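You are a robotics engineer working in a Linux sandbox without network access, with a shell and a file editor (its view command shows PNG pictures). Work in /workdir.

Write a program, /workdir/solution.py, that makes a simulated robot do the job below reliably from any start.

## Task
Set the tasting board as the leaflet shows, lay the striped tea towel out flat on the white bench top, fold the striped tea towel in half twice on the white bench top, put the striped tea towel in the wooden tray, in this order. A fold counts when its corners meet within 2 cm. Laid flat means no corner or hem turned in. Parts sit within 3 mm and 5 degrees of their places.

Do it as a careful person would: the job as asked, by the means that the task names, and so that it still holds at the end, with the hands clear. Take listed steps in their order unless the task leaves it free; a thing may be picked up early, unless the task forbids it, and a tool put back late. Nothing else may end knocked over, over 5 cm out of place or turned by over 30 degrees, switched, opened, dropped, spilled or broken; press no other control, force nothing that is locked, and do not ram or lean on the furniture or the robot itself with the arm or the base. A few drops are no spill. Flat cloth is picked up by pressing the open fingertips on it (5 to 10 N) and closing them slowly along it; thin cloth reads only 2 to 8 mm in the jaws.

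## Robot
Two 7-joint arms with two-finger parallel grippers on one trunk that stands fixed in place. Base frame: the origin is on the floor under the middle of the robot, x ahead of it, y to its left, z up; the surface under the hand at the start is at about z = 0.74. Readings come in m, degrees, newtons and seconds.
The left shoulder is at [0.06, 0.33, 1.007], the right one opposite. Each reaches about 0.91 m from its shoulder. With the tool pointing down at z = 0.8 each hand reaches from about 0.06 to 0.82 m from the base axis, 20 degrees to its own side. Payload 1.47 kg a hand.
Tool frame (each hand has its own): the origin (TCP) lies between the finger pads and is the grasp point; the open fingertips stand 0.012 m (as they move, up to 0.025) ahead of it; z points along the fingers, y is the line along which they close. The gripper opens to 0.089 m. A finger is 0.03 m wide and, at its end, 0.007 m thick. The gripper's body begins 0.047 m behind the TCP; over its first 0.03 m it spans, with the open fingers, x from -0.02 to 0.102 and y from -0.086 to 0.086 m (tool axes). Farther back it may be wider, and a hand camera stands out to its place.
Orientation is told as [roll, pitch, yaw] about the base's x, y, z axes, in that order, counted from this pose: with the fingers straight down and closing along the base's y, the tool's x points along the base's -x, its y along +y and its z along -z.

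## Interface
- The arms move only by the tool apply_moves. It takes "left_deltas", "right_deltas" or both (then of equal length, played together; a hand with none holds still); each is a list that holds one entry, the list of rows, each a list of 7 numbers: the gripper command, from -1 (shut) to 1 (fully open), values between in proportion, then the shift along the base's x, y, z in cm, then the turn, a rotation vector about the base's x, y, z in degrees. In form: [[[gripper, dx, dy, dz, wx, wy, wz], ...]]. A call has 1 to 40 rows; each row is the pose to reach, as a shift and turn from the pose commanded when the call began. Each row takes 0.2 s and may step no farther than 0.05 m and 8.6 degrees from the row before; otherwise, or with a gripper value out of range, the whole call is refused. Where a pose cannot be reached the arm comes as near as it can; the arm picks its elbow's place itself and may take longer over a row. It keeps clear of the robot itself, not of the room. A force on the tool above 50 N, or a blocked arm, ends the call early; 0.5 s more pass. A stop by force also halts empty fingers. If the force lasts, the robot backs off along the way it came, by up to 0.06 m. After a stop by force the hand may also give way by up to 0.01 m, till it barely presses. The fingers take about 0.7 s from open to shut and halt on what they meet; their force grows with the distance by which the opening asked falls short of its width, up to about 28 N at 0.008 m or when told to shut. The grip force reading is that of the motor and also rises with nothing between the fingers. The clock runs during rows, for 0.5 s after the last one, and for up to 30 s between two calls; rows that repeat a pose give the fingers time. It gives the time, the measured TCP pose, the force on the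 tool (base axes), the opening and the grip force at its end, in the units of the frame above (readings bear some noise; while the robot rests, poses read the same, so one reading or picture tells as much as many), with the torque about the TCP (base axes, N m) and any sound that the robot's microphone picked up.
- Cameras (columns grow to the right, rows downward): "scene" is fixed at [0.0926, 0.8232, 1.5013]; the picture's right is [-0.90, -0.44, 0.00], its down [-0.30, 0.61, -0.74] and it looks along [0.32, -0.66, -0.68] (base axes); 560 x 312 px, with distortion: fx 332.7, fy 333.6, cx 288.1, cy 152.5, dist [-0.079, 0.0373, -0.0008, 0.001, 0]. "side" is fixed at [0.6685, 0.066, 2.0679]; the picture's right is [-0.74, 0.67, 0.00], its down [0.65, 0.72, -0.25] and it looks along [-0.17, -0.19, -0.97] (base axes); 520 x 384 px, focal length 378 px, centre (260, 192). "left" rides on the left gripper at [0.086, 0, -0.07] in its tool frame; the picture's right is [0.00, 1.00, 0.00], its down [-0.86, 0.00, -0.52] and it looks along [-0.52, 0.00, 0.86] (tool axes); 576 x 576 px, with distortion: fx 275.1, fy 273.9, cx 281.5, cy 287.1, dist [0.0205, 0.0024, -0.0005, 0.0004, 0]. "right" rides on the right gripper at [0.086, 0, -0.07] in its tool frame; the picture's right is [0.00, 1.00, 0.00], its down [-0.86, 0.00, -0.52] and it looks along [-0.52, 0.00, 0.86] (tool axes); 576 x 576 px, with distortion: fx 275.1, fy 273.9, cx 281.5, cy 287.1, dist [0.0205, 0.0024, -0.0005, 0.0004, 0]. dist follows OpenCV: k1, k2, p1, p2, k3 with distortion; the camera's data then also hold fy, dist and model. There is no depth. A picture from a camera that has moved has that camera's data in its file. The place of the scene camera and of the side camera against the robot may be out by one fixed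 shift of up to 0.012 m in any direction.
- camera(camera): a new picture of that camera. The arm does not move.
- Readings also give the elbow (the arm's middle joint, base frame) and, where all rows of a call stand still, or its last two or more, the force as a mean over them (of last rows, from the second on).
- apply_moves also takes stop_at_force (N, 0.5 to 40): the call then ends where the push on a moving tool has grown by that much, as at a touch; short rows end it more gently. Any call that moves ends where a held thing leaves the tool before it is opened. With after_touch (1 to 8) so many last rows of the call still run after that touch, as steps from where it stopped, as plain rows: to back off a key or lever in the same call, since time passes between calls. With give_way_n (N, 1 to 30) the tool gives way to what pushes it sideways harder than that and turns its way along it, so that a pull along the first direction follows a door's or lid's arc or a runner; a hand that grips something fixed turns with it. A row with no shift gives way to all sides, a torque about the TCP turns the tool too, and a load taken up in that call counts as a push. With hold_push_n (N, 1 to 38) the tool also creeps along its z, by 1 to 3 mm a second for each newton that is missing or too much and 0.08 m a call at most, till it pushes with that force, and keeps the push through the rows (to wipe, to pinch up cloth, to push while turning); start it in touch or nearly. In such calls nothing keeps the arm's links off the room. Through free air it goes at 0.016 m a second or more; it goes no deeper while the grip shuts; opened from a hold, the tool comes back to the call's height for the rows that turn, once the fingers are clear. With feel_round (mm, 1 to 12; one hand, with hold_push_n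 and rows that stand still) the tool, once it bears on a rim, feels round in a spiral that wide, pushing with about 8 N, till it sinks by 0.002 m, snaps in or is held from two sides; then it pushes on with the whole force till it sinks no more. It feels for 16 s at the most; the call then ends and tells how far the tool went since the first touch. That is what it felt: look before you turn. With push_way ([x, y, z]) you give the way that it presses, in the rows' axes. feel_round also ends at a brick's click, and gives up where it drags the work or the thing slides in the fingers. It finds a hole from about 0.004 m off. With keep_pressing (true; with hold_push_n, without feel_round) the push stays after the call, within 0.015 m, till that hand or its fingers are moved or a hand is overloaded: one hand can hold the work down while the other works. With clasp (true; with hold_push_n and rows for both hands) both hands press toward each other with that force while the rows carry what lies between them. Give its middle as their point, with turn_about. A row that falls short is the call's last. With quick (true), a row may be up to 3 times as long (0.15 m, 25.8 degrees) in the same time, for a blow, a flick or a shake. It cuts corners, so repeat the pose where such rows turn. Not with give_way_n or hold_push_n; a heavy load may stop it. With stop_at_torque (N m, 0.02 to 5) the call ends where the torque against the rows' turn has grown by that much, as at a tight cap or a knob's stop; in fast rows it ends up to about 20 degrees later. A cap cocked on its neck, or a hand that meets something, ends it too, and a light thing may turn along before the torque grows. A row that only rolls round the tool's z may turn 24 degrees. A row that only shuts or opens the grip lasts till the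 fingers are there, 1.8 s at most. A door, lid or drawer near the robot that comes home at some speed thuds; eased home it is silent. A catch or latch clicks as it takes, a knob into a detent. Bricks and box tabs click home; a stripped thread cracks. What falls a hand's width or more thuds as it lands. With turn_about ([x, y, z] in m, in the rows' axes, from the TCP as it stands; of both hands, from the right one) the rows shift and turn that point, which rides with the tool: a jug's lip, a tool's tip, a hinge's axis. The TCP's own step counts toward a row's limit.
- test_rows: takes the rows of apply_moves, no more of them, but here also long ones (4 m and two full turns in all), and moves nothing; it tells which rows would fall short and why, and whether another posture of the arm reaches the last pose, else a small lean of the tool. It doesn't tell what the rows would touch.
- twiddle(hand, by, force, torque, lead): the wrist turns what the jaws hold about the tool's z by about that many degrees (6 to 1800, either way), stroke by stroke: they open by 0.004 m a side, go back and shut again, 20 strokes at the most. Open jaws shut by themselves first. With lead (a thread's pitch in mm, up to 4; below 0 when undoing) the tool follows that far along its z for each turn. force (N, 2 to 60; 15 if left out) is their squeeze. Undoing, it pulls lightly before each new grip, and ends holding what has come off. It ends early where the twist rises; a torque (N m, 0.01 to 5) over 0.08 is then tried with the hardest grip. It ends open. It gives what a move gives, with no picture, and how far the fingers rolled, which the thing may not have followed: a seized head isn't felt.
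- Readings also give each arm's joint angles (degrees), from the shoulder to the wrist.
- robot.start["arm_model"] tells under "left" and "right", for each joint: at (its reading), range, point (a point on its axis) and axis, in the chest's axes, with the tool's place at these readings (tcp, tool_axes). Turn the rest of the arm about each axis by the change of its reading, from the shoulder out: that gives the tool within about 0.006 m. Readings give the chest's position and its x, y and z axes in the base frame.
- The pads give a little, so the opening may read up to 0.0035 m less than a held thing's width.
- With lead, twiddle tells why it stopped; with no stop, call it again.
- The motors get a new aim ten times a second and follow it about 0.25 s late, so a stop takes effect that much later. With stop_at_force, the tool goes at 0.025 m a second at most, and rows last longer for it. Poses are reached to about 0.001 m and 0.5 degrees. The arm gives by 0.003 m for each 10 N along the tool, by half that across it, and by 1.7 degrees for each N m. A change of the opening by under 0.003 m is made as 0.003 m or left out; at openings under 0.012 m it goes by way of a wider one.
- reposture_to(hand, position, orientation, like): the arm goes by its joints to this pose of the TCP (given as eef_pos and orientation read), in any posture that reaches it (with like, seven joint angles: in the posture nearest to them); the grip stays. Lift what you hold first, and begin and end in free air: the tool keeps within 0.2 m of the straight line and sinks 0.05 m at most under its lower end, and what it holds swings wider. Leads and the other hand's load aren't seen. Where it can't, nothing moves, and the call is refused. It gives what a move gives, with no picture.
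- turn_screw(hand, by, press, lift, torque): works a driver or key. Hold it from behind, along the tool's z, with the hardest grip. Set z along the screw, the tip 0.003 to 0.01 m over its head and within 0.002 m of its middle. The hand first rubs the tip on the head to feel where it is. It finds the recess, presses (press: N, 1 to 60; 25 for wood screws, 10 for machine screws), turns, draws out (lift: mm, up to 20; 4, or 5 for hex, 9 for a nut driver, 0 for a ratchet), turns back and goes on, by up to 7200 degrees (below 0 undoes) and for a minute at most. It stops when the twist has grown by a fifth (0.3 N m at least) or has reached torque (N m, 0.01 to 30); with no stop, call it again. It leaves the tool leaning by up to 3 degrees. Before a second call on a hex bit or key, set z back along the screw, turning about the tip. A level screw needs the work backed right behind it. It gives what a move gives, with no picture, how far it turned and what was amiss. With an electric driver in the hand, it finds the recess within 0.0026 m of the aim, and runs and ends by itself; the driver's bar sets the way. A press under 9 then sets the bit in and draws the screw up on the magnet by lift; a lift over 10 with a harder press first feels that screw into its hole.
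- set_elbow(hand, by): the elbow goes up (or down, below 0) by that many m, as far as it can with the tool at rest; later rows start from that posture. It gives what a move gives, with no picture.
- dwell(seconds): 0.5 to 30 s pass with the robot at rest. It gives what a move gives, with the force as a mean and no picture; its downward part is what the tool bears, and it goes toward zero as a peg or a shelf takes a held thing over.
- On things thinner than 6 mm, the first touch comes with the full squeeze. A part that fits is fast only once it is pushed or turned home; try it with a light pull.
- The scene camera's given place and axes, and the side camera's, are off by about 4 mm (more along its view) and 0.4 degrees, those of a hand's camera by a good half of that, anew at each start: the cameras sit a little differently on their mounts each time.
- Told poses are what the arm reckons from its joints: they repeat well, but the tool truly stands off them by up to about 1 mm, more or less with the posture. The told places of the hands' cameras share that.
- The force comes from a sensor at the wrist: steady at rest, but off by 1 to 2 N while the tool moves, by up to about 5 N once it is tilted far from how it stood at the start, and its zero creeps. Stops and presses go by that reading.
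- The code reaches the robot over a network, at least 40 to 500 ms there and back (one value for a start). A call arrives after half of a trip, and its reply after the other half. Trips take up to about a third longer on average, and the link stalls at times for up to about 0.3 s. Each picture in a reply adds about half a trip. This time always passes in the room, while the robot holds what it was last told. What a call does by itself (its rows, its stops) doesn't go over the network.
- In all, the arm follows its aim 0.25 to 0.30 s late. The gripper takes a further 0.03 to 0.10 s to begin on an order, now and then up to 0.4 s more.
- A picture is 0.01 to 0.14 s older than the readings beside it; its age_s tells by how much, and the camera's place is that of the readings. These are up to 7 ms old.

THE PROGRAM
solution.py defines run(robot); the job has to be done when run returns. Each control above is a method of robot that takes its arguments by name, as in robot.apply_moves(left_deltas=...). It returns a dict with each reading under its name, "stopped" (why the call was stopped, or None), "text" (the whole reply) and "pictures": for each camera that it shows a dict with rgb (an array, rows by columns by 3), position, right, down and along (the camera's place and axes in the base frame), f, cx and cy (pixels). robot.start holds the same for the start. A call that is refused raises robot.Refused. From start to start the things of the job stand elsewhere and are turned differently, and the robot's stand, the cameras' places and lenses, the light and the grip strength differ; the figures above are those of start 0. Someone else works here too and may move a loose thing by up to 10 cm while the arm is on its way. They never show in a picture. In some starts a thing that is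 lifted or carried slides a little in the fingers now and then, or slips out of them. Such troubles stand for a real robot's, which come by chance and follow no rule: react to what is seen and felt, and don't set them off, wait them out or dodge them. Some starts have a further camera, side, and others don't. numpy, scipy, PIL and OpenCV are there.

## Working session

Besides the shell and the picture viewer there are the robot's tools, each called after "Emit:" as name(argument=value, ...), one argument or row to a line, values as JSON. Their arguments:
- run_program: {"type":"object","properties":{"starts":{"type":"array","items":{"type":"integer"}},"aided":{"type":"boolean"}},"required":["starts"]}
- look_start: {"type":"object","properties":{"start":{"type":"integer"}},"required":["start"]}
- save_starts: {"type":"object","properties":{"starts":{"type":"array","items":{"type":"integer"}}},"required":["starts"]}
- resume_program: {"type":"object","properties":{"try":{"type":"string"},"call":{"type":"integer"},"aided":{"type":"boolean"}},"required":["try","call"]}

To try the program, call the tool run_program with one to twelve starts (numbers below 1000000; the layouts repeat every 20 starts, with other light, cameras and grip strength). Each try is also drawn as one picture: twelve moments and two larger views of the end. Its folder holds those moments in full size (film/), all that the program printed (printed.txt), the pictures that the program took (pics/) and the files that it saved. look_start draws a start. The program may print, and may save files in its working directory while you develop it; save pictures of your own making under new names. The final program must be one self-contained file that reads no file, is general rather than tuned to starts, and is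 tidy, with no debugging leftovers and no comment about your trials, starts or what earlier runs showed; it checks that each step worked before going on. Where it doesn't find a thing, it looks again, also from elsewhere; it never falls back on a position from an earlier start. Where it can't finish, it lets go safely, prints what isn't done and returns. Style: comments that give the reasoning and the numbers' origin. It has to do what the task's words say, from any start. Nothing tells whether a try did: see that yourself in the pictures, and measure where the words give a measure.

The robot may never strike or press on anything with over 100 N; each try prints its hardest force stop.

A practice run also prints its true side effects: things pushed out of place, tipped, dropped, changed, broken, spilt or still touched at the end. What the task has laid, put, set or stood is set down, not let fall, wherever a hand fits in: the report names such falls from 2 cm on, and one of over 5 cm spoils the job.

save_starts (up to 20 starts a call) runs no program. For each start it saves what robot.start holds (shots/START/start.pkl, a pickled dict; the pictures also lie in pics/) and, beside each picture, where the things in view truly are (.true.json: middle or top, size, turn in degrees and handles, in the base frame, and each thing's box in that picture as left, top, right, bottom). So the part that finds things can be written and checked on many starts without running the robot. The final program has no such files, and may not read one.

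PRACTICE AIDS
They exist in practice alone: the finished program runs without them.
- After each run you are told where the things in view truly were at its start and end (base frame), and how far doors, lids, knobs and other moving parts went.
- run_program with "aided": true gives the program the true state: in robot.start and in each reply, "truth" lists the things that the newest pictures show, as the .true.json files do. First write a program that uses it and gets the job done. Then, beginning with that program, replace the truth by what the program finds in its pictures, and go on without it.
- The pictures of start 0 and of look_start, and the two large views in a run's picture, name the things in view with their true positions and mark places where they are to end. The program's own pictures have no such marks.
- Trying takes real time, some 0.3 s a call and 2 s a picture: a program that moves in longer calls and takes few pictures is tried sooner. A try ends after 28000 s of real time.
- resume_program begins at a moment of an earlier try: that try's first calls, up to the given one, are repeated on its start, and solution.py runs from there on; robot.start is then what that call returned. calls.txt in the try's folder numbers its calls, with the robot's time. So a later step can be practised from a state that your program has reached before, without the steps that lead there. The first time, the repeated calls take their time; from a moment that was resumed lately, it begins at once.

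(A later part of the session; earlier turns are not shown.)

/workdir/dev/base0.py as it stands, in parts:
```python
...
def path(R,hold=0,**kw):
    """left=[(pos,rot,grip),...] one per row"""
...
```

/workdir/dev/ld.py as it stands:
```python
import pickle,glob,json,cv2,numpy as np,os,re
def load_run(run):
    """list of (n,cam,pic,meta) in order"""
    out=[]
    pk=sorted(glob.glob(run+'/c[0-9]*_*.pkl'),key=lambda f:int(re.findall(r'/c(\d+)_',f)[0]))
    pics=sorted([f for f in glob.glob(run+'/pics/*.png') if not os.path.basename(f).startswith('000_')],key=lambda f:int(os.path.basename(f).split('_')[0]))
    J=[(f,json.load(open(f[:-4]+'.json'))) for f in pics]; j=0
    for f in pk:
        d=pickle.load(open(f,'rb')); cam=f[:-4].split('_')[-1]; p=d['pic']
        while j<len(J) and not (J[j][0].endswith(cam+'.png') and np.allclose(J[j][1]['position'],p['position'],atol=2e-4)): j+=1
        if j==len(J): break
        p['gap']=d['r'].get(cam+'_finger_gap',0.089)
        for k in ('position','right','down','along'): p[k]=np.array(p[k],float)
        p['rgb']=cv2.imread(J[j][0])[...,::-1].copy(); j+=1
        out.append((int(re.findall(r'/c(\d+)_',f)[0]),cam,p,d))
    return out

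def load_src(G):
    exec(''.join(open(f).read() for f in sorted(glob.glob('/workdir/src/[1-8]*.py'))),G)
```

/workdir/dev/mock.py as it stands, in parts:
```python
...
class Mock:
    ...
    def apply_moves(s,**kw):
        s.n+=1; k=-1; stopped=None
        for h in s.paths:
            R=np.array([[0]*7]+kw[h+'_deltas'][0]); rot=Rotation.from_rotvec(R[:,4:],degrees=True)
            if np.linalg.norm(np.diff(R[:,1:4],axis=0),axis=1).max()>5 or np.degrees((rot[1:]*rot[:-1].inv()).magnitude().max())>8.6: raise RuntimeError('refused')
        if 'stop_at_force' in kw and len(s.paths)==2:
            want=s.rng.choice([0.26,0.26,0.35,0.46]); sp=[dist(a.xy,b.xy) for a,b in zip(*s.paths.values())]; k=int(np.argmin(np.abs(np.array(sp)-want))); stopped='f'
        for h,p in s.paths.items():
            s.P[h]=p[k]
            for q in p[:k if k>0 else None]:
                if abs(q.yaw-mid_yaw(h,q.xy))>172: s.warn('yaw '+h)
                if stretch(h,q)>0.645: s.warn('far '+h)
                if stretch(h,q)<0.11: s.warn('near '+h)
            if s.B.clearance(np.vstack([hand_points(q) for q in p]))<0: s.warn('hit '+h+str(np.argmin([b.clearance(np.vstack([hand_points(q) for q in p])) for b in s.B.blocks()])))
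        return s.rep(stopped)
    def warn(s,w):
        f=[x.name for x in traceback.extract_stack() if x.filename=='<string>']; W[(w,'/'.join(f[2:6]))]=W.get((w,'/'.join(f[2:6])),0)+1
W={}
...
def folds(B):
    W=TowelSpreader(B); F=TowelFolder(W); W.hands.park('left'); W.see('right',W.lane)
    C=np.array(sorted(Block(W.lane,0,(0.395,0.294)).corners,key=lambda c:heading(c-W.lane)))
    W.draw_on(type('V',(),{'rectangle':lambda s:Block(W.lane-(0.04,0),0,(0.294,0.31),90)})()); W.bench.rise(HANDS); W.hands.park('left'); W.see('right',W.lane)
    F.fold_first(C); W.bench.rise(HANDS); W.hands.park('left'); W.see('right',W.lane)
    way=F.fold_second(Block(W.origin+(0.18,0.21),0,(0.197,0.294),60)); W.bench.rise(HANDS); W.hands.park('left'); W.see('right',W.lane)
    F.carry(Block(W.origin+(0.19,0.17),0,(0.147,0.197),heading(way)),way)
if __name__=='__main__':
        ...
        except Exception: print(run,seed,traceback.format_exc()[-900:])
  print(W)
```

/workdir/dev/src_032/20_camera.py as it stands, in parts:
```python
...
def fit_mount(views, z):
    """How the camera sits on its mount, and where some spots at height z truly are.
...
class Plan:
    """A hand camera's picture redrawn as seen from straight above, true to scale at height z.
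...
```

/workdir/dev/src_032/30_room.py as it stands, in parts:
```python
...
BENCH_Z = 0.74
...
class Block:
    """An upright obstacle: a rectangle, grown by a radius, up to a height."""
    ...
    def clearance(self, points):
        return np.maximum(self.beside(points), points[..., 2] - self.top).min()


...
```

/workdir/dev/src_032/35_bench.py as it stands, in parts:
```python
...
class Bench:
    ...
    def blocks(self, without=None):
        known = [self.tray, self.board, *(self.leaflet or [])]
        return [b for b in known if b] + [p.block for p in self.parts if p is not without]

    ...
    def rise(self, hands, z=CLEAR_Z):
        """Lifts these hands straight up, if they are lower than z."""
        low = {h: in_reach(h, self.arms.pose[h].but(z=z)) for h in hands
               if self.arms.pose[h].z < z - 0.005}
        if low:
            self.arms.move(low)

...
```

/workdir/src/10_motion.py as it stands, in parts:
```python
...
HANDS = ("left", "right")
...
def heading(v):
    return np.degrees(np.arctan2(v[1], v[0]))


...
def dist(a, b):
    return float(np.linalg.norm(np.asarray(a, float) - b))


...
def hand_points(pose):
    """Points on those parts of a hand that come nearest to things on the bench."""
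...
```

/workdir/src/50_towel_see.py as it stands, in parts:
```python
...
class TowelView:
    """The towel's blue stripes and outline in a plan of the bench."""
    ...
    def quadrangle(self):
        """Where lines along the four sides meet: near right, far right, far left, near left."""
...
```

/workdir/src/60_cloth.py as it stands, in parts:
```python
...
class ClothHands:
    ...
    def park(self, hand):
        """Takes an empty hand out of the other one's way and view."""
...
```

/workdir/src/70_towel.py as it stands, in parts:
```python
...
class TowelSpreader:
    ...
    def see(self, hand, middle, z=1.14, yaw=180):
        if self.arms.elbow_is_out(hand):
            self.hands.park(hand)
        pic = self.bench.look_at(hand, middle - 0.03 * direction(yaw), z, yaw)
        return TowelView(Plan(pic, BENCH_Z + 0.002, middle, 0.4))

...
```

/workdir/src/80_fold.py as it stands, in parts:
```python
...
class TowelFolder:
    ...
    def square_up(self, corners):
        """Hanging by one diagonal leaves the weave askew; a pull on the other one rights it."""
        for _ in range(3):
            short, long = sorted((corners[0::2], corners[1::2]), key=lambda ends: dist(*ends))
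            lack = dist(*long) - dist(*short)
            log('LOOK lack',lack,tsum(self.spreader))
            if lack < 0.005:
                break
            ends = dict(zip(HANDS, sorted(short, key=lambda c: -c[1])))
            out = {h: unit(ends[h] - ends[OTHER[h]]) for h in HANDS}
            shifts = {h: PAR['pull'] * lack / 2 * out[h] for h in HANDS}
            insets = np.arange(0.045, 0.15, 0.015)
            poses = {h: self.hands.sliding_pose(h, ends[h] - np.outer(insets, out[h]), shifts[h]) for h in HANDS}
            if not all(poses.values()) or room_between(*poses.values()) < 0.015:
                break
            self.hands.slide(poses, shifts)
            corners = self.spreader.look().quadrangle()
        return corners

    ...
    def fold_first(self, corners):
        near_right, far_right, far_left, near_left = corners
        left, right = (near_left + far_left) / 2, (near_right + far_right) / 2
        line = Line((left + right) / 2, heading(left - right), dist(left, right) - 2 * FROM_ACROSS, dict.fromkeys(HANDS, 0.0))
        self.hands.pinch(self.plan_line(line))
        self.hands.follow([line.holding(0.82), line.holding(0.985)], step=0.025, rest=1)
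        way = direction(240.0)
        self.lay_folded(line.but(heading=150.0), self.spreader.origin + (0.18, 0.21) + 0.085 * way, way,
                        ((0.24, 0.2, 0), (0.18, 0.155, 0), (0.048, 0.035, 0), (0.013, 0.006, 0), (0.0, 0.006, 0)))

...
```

```bash
cd /workdir && cat > dev/t_q.py <<'E'
import sys; sys.path.insert(0,'/workdir/dev')
from ld import *
G={'log':lambda *a:None}; load_src(G); globals().update({k:v for k,v in G.items() if k[0]!='_'})
for run in sorted(glob.glob('runs/'+sys.argv[1]+'*')):
    V=[]
    for n,c,p,d in load_run(run):
        t=[t for t in d['truth'] or [] if t['name']=='striped tea towel']
        if c=='right' and t and t[0]['lies_open']>=0.99:
            C=np.array(t[0]['own_corners'])[:,:2]; m=C.mean(0); C=np.array(sorted(C,key=lambda c:heading(c-m)))
            v=TowelView(Plan(p,BENCH_Z+0.002,m,0.4)); Q=v.quadrangle(); V.append((p,Q))
            print(run[5:],n,'true',round(1e3*(dist(*C[0::2])-dist(*C[1::2]))),'seen',round(1e3*(dist(*Q[0::2])-dist(*Q[1::2]))),np.rint(1e3*(Q-C)).astype(int).tolist(),end='' if len(V)<4 else '\n'); print()
    if V: mo,Q=fit_mount(V[1:4],BENCH_Z+0.002); print('   fitted',round(1e3*(dist(*Q[0::2])-dist(*Q[1::2]))),np.rint(1e3*(Q-C)).astype(int).tolist())
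E
python3 dev/t_q.py 032 | grep -v '^$'
python3 - <<'E'
s=open('/workdir/dev/mock.py').read()
import re
s=re.sub(r"'PAR':dict\(.*\)\}","'big':lambda *a:None,'tsum':lambda *a:'','PAR':dict(rounds=2,tmax=700,flat=0.011,taut=1.2,pull=1.5,ups=(0.004,0.003),ov=0.009,gap3=0.07,inside=0.035,roll=6,push3=5,high=float(os.environ.get('HIGH',0.15)))}",s)
s=s.replace("    F.fold_first(C);","    W.look=lambda:(W.bench.rise(HANDS),W.hands.park('left'),W.see('right',W.lane),type('V',(),{'quadrangle':lambda s:C+[(0.01,0),(0,0),(0,0),(0,0)]})())[-1]; F.square_up(C+[(0,0),(0,0),(0,0),(0.01,0)]); F.hem_edge=lambda hem,out:hem\n    F.fold_first(C);")
s=s.replace("Block(W.origin+(0.19,0.17),0,(0.147,0.197)","Block(W.origin+(0.22,0.17),0,(0.147,0.197)")
open('/workdir/dev/mock.py','w').write(s)
E
python3 dev/mock.py 032 1 'folds(B)'; python3 dev/mock.py 032 1
```

```text
032_start13 187 true -12 seen -21 [[3, 0], [-3, 0], [-3, -9], [-6, -8]]
032_start13 189 true -12 seen -17 [[1, 2], [-4, 2], [-4, -7], [-3, -5]]
032_start13 191 true -12 seen -20 [[3, 0], [-3, 0], [-3, -8], [-5, -8]]
032_start13 193 true -12 seen -17 [[5, 1], [-1, 0], [0, -8], [-1, -8]]
   fitted -18 [[4, 2], [-4, 2], [-3, -8], [-2, -6]]
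032_start14 193 true -17 seen -16 [[3, 1], [0, 1], [2, -1], [0, -3]]
032_start14 195 true -17 seen -15 [[2, -2], [0, -1], [2, -3], [-1, -6]]
032_start14 197 true -17 seen -16 [[3, 1], [1, 1], [3, 0], [0, -3]]
032_start14 199 true -17 seen -15 [[0, 2], [-3, 3], [0, 0], [-3, -2]]
   fitted -15 [[2, 1], [-3, 2], [0, -2], [0, -4]]
032_start18 197 true 6 seen 10 [[3, 1], [-2, -1], [3, -2], [4, -1]]
032_start18 199 true 6 seen 11 [[3, -2], [-1, -2], [3, -3], [5, -3]]
032_start18 201 true 6 seen 10 [[3, 0], [-1, -1], [3, -2], [4, -1]]
032_start18 203 true 6 seen 10 [[2, 1], [-4, -1], [2, -2], [2, 0]]
   fitted 10 [[3, 0], [-3, -1], [2, -3], [4, -2]]
032_start3 209 true 9 seen 2 [[4, 7], [1, 5], [-3, 2], [1, 1]]
032_start3 211 true 9 seen 5 [[2, 2], [-1, 2], [-5, -3], [0, -3]]
032_start3 213 true 9 seen 1 [[6, 6], [1, 5], [-3, 1], [1, 1]]
032_start3 215 true 9 seen 4 [[-1, 8], [-5, 8], [-8, 4], [-4, 4]]
   fitted 3 [[0, 5], [-2, 4], [-6, 1], [-3, 0]]
032_start8 169 true -5 seen -9 [[4, 1], [0, -1], [-2, -4], [3, -3]]
032_start8 171 true -5 seen -10 [[1, 0], [-1, -1], [-4, -6], [1, -2]]
032_start8 173 true -5 seen -9 [[4, 1], [0, -1], [-2, -4], [4, -3]]
032_start8 175 true -5 seen -10 [[4, 4], [0, 2], [-1, -3], [2, -1]]
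   fitted -9 [[2, 1], [0, 0], [-2, -3], [1, -1]]
032_start9 185 true -12 seen -19 [[11, 1], [3, 1], [1, -5], [4, -4]]
032_start9 187 true -12 seen -18 [[3, -2], [-2, -1], [-5, -9], [-2, -6]]
032_start9 189 true -12 seen -21 [[11, 0], [3, 1], [1, -5], [2, -4]]
032_start9 191 true -12 seen -16 [[7, 4], [-1, 7], [-1, 0], [1, 2]]
   fitted -19 [[5, 1], [-2, 3], [-3, -4], [-1, -2]]
{('hit left4', 'park/travel/move/play'): 2, ('hit right0', 'follow/move/play'): 12, ('hit right0', 'tip_over/grip/play'): 12, ('hit right0', 'tip_over/move/play'): 12, ('hit left6', 'bare_lower_hem/move/play'): 1, ('hit left6', 'bare_lower_hem/play'): 1}
{('hit right0', 'unfurl/trail/<genexpr>/take'): 1}
```

```bash
cd /workdir && sed -i 's/(0.18, 0.21) + 0.085/(0.18, 0.19) + 0.085/; s/if lack < 0.005:/if lack < 0.007:/' src/80_fold.py && sed -i 's/W.origin+(0.18,0.21)/W.origin+(0.18,0.19)/' dev/mock.py && python3 - <<'E'
s=open('/workdir/dev/mock.py').read()
s=s.replace("""            if s.B.clearance(np.vstack([hand_points(q) for q in p]))<0: s.warn('hit '+h+str(np.argmin([b.clearance(np.vstack([hand_points(q) for q in p])) for b in s.B.blocks()])))""",
"""            c=[b.clearance(np.vstack([hand_points(q) for q in p])) for b in s.B.blocks()]
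            if min(c)<0.004: s.warn('hit '+h+str(np.argmin(c))+(' %.3f '%min(c)+str(np.round(s.B.edge,2)) if np.argmin(c) else ''))""")
s=s.replace("'/'.join(f[2:6]))]=W.get((w,'/'.join(f[2:6])),0)+1","'/'.join(f[0:5]))]=W.get((w,'/'.join(f[0:5])),0)+1")
s=s.replace("  print(W)","  for k,v in W.items(): print(k,v)")
open('/workdir/dev/mock.py','w').write(s)
E
python3 dev/mock.py 032 1 'folds(B)';python3 dev/mock.py 031 1 'folds(B)'; HIGH=0.09 python3 dev/mock.py 026 1 'folds(B)'
```

```text
('hit left4 -0.006 0.2', '<module>/square_up/park/travel/move') 2
('hit right0', '<module>/carry/follow/move/play') 12
('hit right0', '<module>/carry/tip_over/grip/play') 12
('hit right0', '<module>/carry/tip_over/move/play') 12
('hit left4 0.004 0.2', '<module>/square_up/park/travel/move') 2
('hit left4 -0.006 0.2', '<module>/square_up/park/travel/move') 2
('hit right0', '<module>/carry/follow/move/play') 12
('hit right0', '<module>/carry/tip_over/grip/play') 12
('hit right0', '<module>/carry/tip_over/move/play') 12
('hit left4 0.002 0.2', '<module>/square_up/park/travel/move') 2
('hit left4 -0.006 0.2', '<module>/square_up/park/travel/move') 2
('hit right0', '<module>/carry/follow/move/play') 8
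('hit right0', '<module>/carry/tip_over/grip/play') 8
('hit right0', '<module>/carry/tip_over/move/play') 8
```

```bash
cd /workdir && ls && wc -l src/*.py dev/*.py && cat mk.sh && cat dev/f2.py
```

```text
__pycache__
dev
mk.sh
pics
runs
shots
solution.py
src
start0
v
   274 src/10_motion.py
   131 src/20_camera.py
   216 src/30_room.py
   106 src/35_bench.py
   331 src/40_board.py
   112 src/50_towel_see.py
   171 src/60_cloth.py
   284 src/70_towel.py
   157 src/80_fold.py
     1 dev/_bench.py
     6 dev/_p.py
     8 dev/b1.py
     9 dev/b2.py
    87 dev/base0.py
    38 dev/dbg.py
    57 dev/draw.py
    11 dev/f1.py
    17 dev/f2.py
    23 dev/fa.py
    37 dev/kin.py
    11 dev/lay.py
    19 dev/ld.py
    75 dev/mock.py
    19 dev/mont.py
    14 dev/ov.py
    13 dev/pin.py
    13 dev/r1.py
    33 dev/r10.py
    52 dev/r11.py
    22 dev/r2.py
    38 dev/r3.py
    50 dev/r4.py
    20 dev/r5.py
    46 dev/r6.py
    28 dev/r7.py
    46 dev/r8.py
    64 dev/r9.py
    26 dev/rc.py
    15 dev/t2.py
    18 dev/t3.py
    13 dev/t4.py
    41 dev/t5.py
    10 dev/t6.py
    21 dev/t_edge.py
    16 dev/t_m.py
    12 dev/t_q.py
    26 dev/t_room.py
    12 dev/t_sw.py
    11 dev/t_tips.py
    20 dev/t_tray.py
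    22 dev/t_turn.py
    16 dev/vw.py
    12 dev/x1.py
     7 dev/x2.py
   115 dev/x3.py
   129 dev/x4.py
    44 dev/x5.py
    42 dev/x6.py
    27 dev/x7.py
    35 dev/x8.py
    68 dev/x_common.py
   114 dev/xc.py
    16 dev/zc.py
     5 dev/zl.py
  3532 total
#!/bin/bash
cd /workdir; cat src/[1-8]*.py dev/dbg.py "$@" > solution.py; python3 -m py_compile solution.py
def run(robot):
    S=Spy(robot); A=Arms(S); B=Bench(A)
    rng=np.random.default_rng(int(1e4*(A.pose['left'].xy.sum()+A.pose['right'].z))+2); ch=lambda *a:a[rng.integers(len(a))]
    PAR.update(rounds=12,tmax=700,flat=0.011,first=ch('out','away'),turn=ch(1,1,0),gap1=0.05,gap2=0.058,off2=0.0058,push2=7,up=ch(0.03,0.05),gapl=ch(0.058,0.07),lmode=ch('press','shut'),low=0.007,open=0.035,gap3=0.07,inside=ch(0.035,0.05),roll=ch(0,6),push3=5,high=ch(0.06,0.08),lean=ch(0,25))
    try:
        B.survey(); BoardSetter(B).run(); save_bench(B)
        W=TowelSpreader(B); log('TOWEL call',S.n,'origin',W.origin); log('LOOK',*[f'{k}={PAR[k]}' for k in ('first','turn')])
        F=TowelFolder(W)
        v=W.spread_out(); log('FLAT',A.reply['clock'],*[f'{k}={PAR[k]}' for k in ('up','gapl','lmode','inside','roll','high','lean')])
        F.fold_first(F.measure_flat(v.centre))
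        v=W.look(); report(W,v,'f1')
        way=F.fold_second(v.rectangle())
        v=W.look(); report(W,v,'f2')
        F.carry(v.rectangle(),way)
        v=W.see('right',B.tray.xy,1.05); dlook(W,v); report(W,v,'tray')
    except Exception as e:
        import traceback; log(traceback.format_exc())
```

```bash
cd /workdir && cat src/80_fold.py
```

```text
# ---------------------------------------------------------------------------- folding the towel

HALF_FINGER = 0.015


class TowelFolder:
    """Each fold is made by pinching both ends of the crease and lifting: the halves fall together."""

    def __init__(self, spreader):
        self.spreader, self.bench = spreader, spreader.bench
        self.arms, self.hands = spreader.arms, spreader.hands

    def corners_in(self, view):
        """Near right, far right, far left, near left."""
        shape = view.rectangle()
        return np.array(sorted(shape.corners, key=lambda c: heading(c - shape.xy)))

    def calibrate(self, middle):
        """Sees the flat towel from three sides; that tells how the right camera sits."""
        self.arms.mount["right"] = np.zeros(6)
        views = [self.spreader.see("right", middle, z, yaw) for yaw, z in ((90, 1.13), (180, 1.08), (270, 1.13))]
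        self.arms.mount["right"], corners = fit_mount([(v.plan.pic, v.quadrangle()) for v in views], BENCH_Z + 0.002)
        log('mount',self.arms.mount['right']); dcorners(self,corners)
        return corners

    def square_up(self, corners):
        """Hanging by one diagonal leaves the weave askew; a pull on the other one rights it."""
        for _ in range(3):
            short, long = sorted((corners[0::2], corners[1::2]), key=lambda ends: dist(*ends))
            lack = dist(*long) - dist(*short)
            log('LOOK lack',lack,tsum(self.spreader))
            if lack < 0.007:
                break
            ends = dict(zip(HANDS, sorted(short, key=lambda c: -c[1])))
            out = {h: unit(ends[h] - ends[OTHER[h]]) for h in HANDS}
            shifts = {h: PAR['pull'] * lack / 2 * out[h] for h in HANDS}
            insets = np.arange(0.045, 0.15, 0.015)
            poses = {h: self.hands.sliding_pose(h, ends[h] - np.outer(insets, out[h]), shifts[h]) for h in HANDS}
            if not all(poses.values()) or room_between(*poses.values()) < 0.015:
                break
            self.hands.slide(poses, shifts)
            corners = self.spreader.look().quadrangle()
        return corners

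    def plan_line(self, line):
        way = direction(line.heading)
        spots = dict(zip(HANDS, (line.middle + line.span / 2 * way, line.middle - line.span / 2 * way)))
        poses = self.hands.plan({h: self.hands.pinch_choices(h, xy, [line.heading + line.flips[h]], 0.05)
                                 for h, xy in spots.items()})
        if not poses:
            raise Failed("the towel's middle is out of reach")
        return poses

    def lay_folded(self, line, end, way, track):
        """Lays down what hangs by its crease, drawing it this way till the hands are at the end.

        track: how far before the end the hands are, how high over the bench, and their tilt.
        """
        stations = [line.but(middle=end - back * way).holding(TOUCH_Z + up, tilt) for back, up, tilt in track]
        self.hands.follow(stations[:1], step=0.025)
        self.arms.settle(stations[0]); dhang(self)
        self.hands.follow(stations[1:], step=0.017, rest=1); dhang(self)
        self.tip_over(HANDS, way, 0.025)

    def tip_over(self, hands, way, by):
        """Lets go of an upright crease so that it falls forward."""
        self.arms.grip({h: 0.02 for h in hands})
        poses = {h: self.arms.pose[h].but(xy=self.arms.pose[h].xy + by * way) for h in hands}
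        self.arms.move({h: [in_reach(h, p.but(z=p.z + up)) for up in (0.02, 0.07)] for h, p in poses.items()}, step=0.015)

    def fold_first(self, corners):
        near_right, far_right, far_left, near_left = corners
        left, right = (near_left + far_left) / 2, (near_right + far_right) / 2
        line = Line((left + right) / 2, heading(left - right), dist(left, right) - 2 * FROM_ACROSS, dict.fromkeys(HANDS, 0.0))
        self.hands.pinch(self.plan_line(line))
        self.hands.follow([line.holding(0.82), line.holding(0.985)], step=0.025, rest=1)
        way = direction(240.0)
        self.lay_folded(line.but(heading=150.0), self.spreader.origin + (0.18, 0.19) + 0.085 * way, way,
                        ((0.24, 0.2, 0), (0.18, 0.155, 0), (0.048, 0.035, 0), (0.013, 0.006, 0), (0.0, 0.006, 0)))

    def hem_edge(self, hem, out):
        """Where the left camera, from close by, sees the cloth end near this spot of a hem."""
        pic = self.arms.picture("left")
        steps, aside = np.arange(-0.03, 0.02, 0.00025), np.arange(-0.02, 0.02, 0.0005)
        places = hem + steps[:, None, None] * out + aside[:, None] * left_of(out)
        uv = project(pic, np.dstack([places, np.full(places.shape[:2], BENCH_Z + 0.002)])).astype(np.float32)
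        colour = cv2.remap(balanced(pic), uv[..., 0], uv[..., 1], cv2.INTER_LINEAR)
        cv2.imwrite(f'ze{self.arms.robot.n}.jpg',cv2.resize(np.clip(colour[::-1,:,::-1]*220,0,255).astype(np.uint8),None,fx=2,fy=1))
        blue = colour[..., 2] > 1.45 * colour[..., 0]
        blue = blue[:, blue[:40].mean(0) > 0.9]
        if not blue.size:
            raise Failed("the hem was not found")
        e=steps[::-1][np.argmax(blue[::-1], 0)]; log('edge',np.percentile(1e3*e,(10,50,90)))
        return hem + np.median(steps[::-1][np.argmax(blue[::-1], 0)]) * out

    def bare_lower_hem(self, hem, out, pose):
        """Pushes the upper hem's middle back. Gives the left hand's pose for a pinch of the lower one."""
        self.hands.park("right")
        self.bench.travel({"left": pose.but(xy=hem - 0.075 * out, z=0.86, lean=(0, 0))}, rest=2)
        hem = self.hem_edge(hem, out)
        before = pose.but(xy=hem + (HALF_FINGER + 0.006) * out)
        self.arms.move({"left": [before.but(z=0.82), before.but(z=before.z + 0.001)]}, step=0.025, rest=1)
        self.arms.play({"left": [self.arms.pose["left"]] * 10}, hold_push_n=2)
        touch = self.arms.pose["left"].z; log('touch',touch,self.arms.force('left'),pose.lean)
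        self.arms.move({"left": before.but(z=touch + 0.008)})
        for up in PAR['ups']:
            self.arms.settle({"left": before.but(z=touch + up)})
            before = self.arms.pose["left"]
            self.arms.move({"left": [before.but(xy=hem), before.but(xy=hem), before]}, step=0.007, rest=1)
        big(self.arms,'a')
        hem = self.hem_edge(hem, out)
        return before.but(xy=hem + (HALF_FINGER - PAR['ov']) * out)

    def fold_second(self, shape):
        out = shape.axes[0] * np.sign(shape.axes[0, 0])
        line = Line(shape.xy, heading(out), shape.size[0] + 0.01, {"left": 180.0, "right": 0.0})
        poses = self.plan_line(line)
        poses["left"] = self.bare_lower_hem(shape.xy + shape.size[0] / 2 * out, out, poses["left"])
        poses["right"] = poses["right"].but(xy=shape.xy - (shape.size[0] / 2 + HALF_FINGER - 0.013) * out)
        self.arms.move({"left": poses["left"]}, step=0.006)
        self.hands.approach({"right": poses["right"]})
        self.hands.gather(poses); big(self.arms,'c')
        line = Line.through(poses, line.flips)
        self.hands.follow([line.holding(0.82), line.holding(0.92)], step=0.02, rest=1); dhang(self); snap(self.arms,'d',('left',))
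        way = direction(-30.0)
        self.lay_folded(line.but(heading=60.0), self.spreader.origin + (0.27, 0.14), way,
                        ((0.26, 0.155, 10), (0.145, 0.105, 10), (0.05, 0.03, 0), (0.025, 0.006, 0), (0.0, 0.006, 0)))
        return way

    def carry(self, shape, way):
        """Takes the folded towel by its crease, which lies this way, and draws it into the tray."""
        out = shape.axes[0] * np.sign(shape.axes[0] @ way)
        crease = shape.xy + shape.size[0] / 2 * out
        gap, inside = PAR['gap3'], PAR['inside']
        yaw = heading(out) - 90.0
        pose = self.hands.plan({"right": self.hands.pinch_choices("right", crease + (gap / 2 - inside) * out, [yaw], gap)})["right"]
        # The outer fingertip is on the bench, the inner one on four layers.
        pose = pose.but(lean=pose.lean - PAR['roll'] * out)
        self.hands.approach({"right": pose.but(z=pose.z + 0.002)}); snap(self.arms,'over')
        p = self.arms.pose["right"]
        shares = (1, 1, 1, 1, 1, 0.88, 0.76, 0.64, 0.52, 0.4, 0.25, 0, 0, 0)
        self.arms.play({"right": [p.but(gap=gap * s, xy=p.xy - (1 - s) * gap / 2 * out + (0.0002 * (k % 2) * (k > 3), 0)) for k, s in enumerate(shares)]}, hold_push_n=PAR['push3'])
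        log('pinched',self.arms.gap('right')); snap(self.arms,'spine'); dhang(self)
        pose = self.arms.pose["right"].but(lean=(0, 0))
        tray = self.bench.tray
        across = tray.axes[0] * -np.sign(tray.axes[0, 1])
        yaw = pose.yaw + wrap(heading(across) - heading(out))
        end = tray.xy + 0.066 * across
        at = lambda back, up: {"right": in_reach("right", Pose(end - back * across, TOUCH_Z + up, yaw, gap=0.0))}
        up = PAR['high']
        self.hands.follow([{"right": in_reach("right", pose.but(xy=pose.xy - 0.015 * out, z=TOUCH_Z + 0.06))},
                           {"right": in_reach("right", pose.but(xy=pose.xy - (0.05 if up>0.12 else 0.03) * out, z=TOUCH_Z + up))}, at(0.25, up)], step=0.02)
        self.arms.settle(at(0.25, min(up,0.135))); dhang(self); snap(self.arms,'carry')
        self.hands.follow([at(0.16, min(up,0.125)), at(0.11, 0.085), at(0.04, 0.035), at(0.012, 0.012), at(0.0, 0.012)], step=0.017, rest=1); dhang(self)
        self.tip_over(["right"], across, 0.012)
```

```bash
cd /workdir && cat src/60_cloth.py
```

```text
# ---------------------------------------------------------------------------- holding cloth

TOUCH_Z = 0.7665      # the TCP's height with nearly shut fingertips on a layer of cloth
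HANG_Z = 1.18         # the towel's length hangs free from here
HOLDING = 0.0013      # empty jaws read less, a doubled layer 0.002 or more
PINCH_GAP = 0.048     # a narrower strip is too stiff to buckle up between the fingers
OTHER = {"left": "right", "right": "left"}
PARKED = {"left": Pose((0.33, 0.55), 1.02, 200), "right": Pose((0.36, -0.6), 1.02, 160)}
PARKED_JOINTS = [-40, -15, 0, 125, 0, 72, 0]   # the elbow straight above the line of the arm


class Slipped(Failed):
    """The cloth is not in every hand that should have it."""


class Line:
    """Two hands on a line, with their fingers closing across it.

    The heading points from the right hand to the left; flips: each hand's yaw against it.
    """

    def __init__(self, middle, heading, span, flips):
        self.middle, self.heading, self.span, self.flips = np.array(middle), heading, span, flips

    @classmethod
    def through(cls, poses, flips):
        left, right = poses["left"].xy, poses["right"].xy
        return cls((left + right) / 2, wrap(heading(left - right) - 90.0) + 90.0, dist(left, right), flips)

    def but(self, **changes):
        return Line(**{**vars(self), **changes})

    def holding(self, z, tilt=0.0):
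        """Shut hands, leaned as little as reach and the room between them call for.

        The tilt, in degrees, raises the line's left end.
        """
        way = direction(self.heading)
        level, rise = self.span / 2 * direction(tilt)
        for splay in range(0, 31, 5):
            poses = {}
            for hand, side in zip(HANDS, (1, -1)):
                xy = self.middle + side * level * way
                lean = tilt * way + splay * unit(0.7 * unit(xy - SHOULDER[hand]) - side * way)
                yaw = within_turn(hand, xy, self.heading + self.flips[hand])
                poses[hand] = in_reach(hand, Pose(xy, z + side * rise, yaw, lean, 0.0))
            if room_between(*poses.values()) > 0.012:
                break
        return poses


def within_turn(hand, xy, yaw):
    """The nearest yaw that keeps the last joint (175 degrees each way) off its stops."""
    return np.clip(yaw, mid_yaw(hand, xy) - 162, mid_yaw(hand, xy) + 162)


class ClothHands:
    """Pinching, lifting and laying cloth."""

    def __init__(self, bench):
        self.bench, self.arms = bench, bench.arms

    @property
    def holders(self):
        return [h for h in HANDS if self.arms.pose[h].gap == 0.0 and self.arms.gap(h) >= HOLDING]

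    def pinch_choices(self, hand, spot, yaws, gap=PINCH_GAP):
        """The poses that can pinch a spot, each with its cost; the best yaws come first.

        The hand may pitch, but not roll: that would lift one finger off the cloth.
        """
        choices = []
        for rank, yaw in enumerate(yaws):
            for pitch in (0, 7, -7, 14, -14, 21, -21, 28, -28):
                pose = Pose(spot, TOUCH_Z + 0.0002 * abs(pitch), wind(hand, spot, yaw), pitch * direction(yaw), gap)
                if (pose.yaw == within_turn(hand, spot, pose.yaw) and spot[0] > self.bench.edge + 0.012
                        and NEAREST < stretch(hand, pose) < FARTHEST + 0.012
                        and self.bench.clearance(hand_points(pose)) > 0.003):
                    choices.append((abs(pitch) + 4 * rank, pose))
        return sorted(choices, key=lambda c: c[0])

    def plan(self, choices):
        """The cheapest poses that leave room between the hands; None if there are none."""
        both = [choices.get(h, [(0.0, self.arms.pose[h])])[:30] for h in HANDS]
        for _, left, right in sorted(((a + b, l, r) for a, l in both[0] for b, r in both[1]),
                                     key=lambda plan: plan[0]):
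            if room_between(left, right) > 0.015:
                return {h: p for h, p in zip(HANDS, (left, right)) if h in choices}
        return None

    def approach(self, poses):
        """Each hand turns to its yaw while it is still well apart from the other one."""
        goals = {**self.arms.pose, **poses}
        for hand in sorted(poses, reverse=True):
            away = 0.06 * unit(goals[hand].xy - goals[OTHER[hand]].xy)
            self.bench.travel({hand: poses[hand].but(xy=poses[hand].xy + away, z=0.9)})
        if not self.arms.move({h: [p.but(z=0.85), p.but(z=p.z + 0.012)] for h, p in poses.items()},
                              step=0.025, rest=1):
            raise Failed("a hand did not get to the cloth")

    def pinch(self, poses):
        self.approach(poses)
        self.gather(poses)

    def gather(self, poses, push=7):
        """Presses the open fingertips on the cloth and shuts them slowly along it."""
        for _ in range(3):
            # The fingers are only told a row at a time if the rows differ in place, too.
            shares = (1, 1, 1, 1, 0.85, 0.7, 0.55, 0.4, 0.25, 0, 0, 0)
            self.arms.play({h: [self.arms.pose[h].but(gap=poses[h].gap * share,
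                                                      xy=self.arms.pose[h].xy + (0.0002 * (k % 2) * (k > 3), 0))
                                for k, share in enumerate(shares)] for h in poses}, hold_push_n=push)
            log('pinched',*[self.arms.gap(h) for h in poses])
            poses = {h: p.but(gap=p.gap + 0.008) for h, p in poses.items() if h not in self.holders}
            if not poses:
                return
            self.arms.move({h: p.but(z=p.z + 0.012, gap=0.0) for h, p in poses.items()})
            self.arms.grip({h: p.gap for h, p in poses.items()})
        raise Slipped("the cloth could not be pinched")

    def follow(self, stations, step=0.03, rest=0, **options):
        """Takes the holding hands through these poses; raises Slipped if one is empty then."""
        self.arms.move({h: [s[h] for s in stations] for h in stations[0]}, step, 7.0, rest, **options)
        if any(h not in self.holders for h in stations[0]):
            log('SLIPPED',*[self.arms.gap(h) for h in stations[0]])
            raise Slipped("the cloth slipped from the fingers")

    def clear(self, poses):
        """These poses, each raised till the hand could open there without touching anything."""
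        poses = dict(poses)
        for hand in poses:
            while self.bench.clearance(hand_points(poses[hand].but(gap=0.045))) < 0.006:
                poses[hand] = poses[hand].but(z=poses[hand].z + 0.005)
        return poses

    def raised(self, hands, by):
        return {h: in_reach(h, self.arms.pose[h].but(z=self.arms.pose[h].z + by)) for h in hands}

    def release(self, hands, gap=0.045):
        self.arms.grip({h: gap for h in hands})
        self.arms.move(self.raised(hands, 0.04), step=0.02)

    def sliding_pose(self, hand, spots, shift):
        """Fingertips on the first of these spots from which they can go on freely; or None."""
        for xy in spots:
            ends = [in_reach(hand, Pose(at, TOUCH_Z, mid_yaw(hand, xy), gap=0.03)) for at in (xy, xy + shift)]
            pose = max(ends, key=lambda p: np.linalg.norm(p.lean))
            lowest = hand_points(pose)[:, 2].min()
            pose = pose.but(xy=xy - 0.02 * pose.axes[:2, 2], z=pose.z + BENCH_Z - lowest - 0.004)
            if all(self.bench.clearance(hand_points(pose) + (*(t * shift), 0.0)) > 0.008 for t in (0, 0.5, 1)):
                return pose
        return None

    def slide(self, poses, shifts):
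        """Presses the fingertips on flat cloth and draws it along the bench."""
        self.approach(poses)
        self.arms.play({h: [self.arms.pose[h].but(xy=self.arms.pose[h].xy + t * shifts[h])
                            for t in (0, 0, 0, *np.linspace(0, 1, 10), 1)] for h in poses}, hold_push_n=4)
        self.arms.move(self.raised(poses, 0.04), step=0.02)

    def park(self, hand):
        """Takes an empty hand out of the other one's way and view."""
        pose = self.arms.pose[hand]
        if dist(pose.xy, PARKED[hand].xy) > 0.01:
            away = 0.07 * unit(pose.xy - self.arms.pose[OTHER[hand]].xy)
            self.bench.travel({hand: pose.but(xy=pose.xy + away, z=max(pose.z, 0.92))})
            self.bench.travel({hand: PARKED[hand]})
        if self.arms.elbow_is_out(hand):
            self.arms.repose(hand, PARKED_JOINTS)
```

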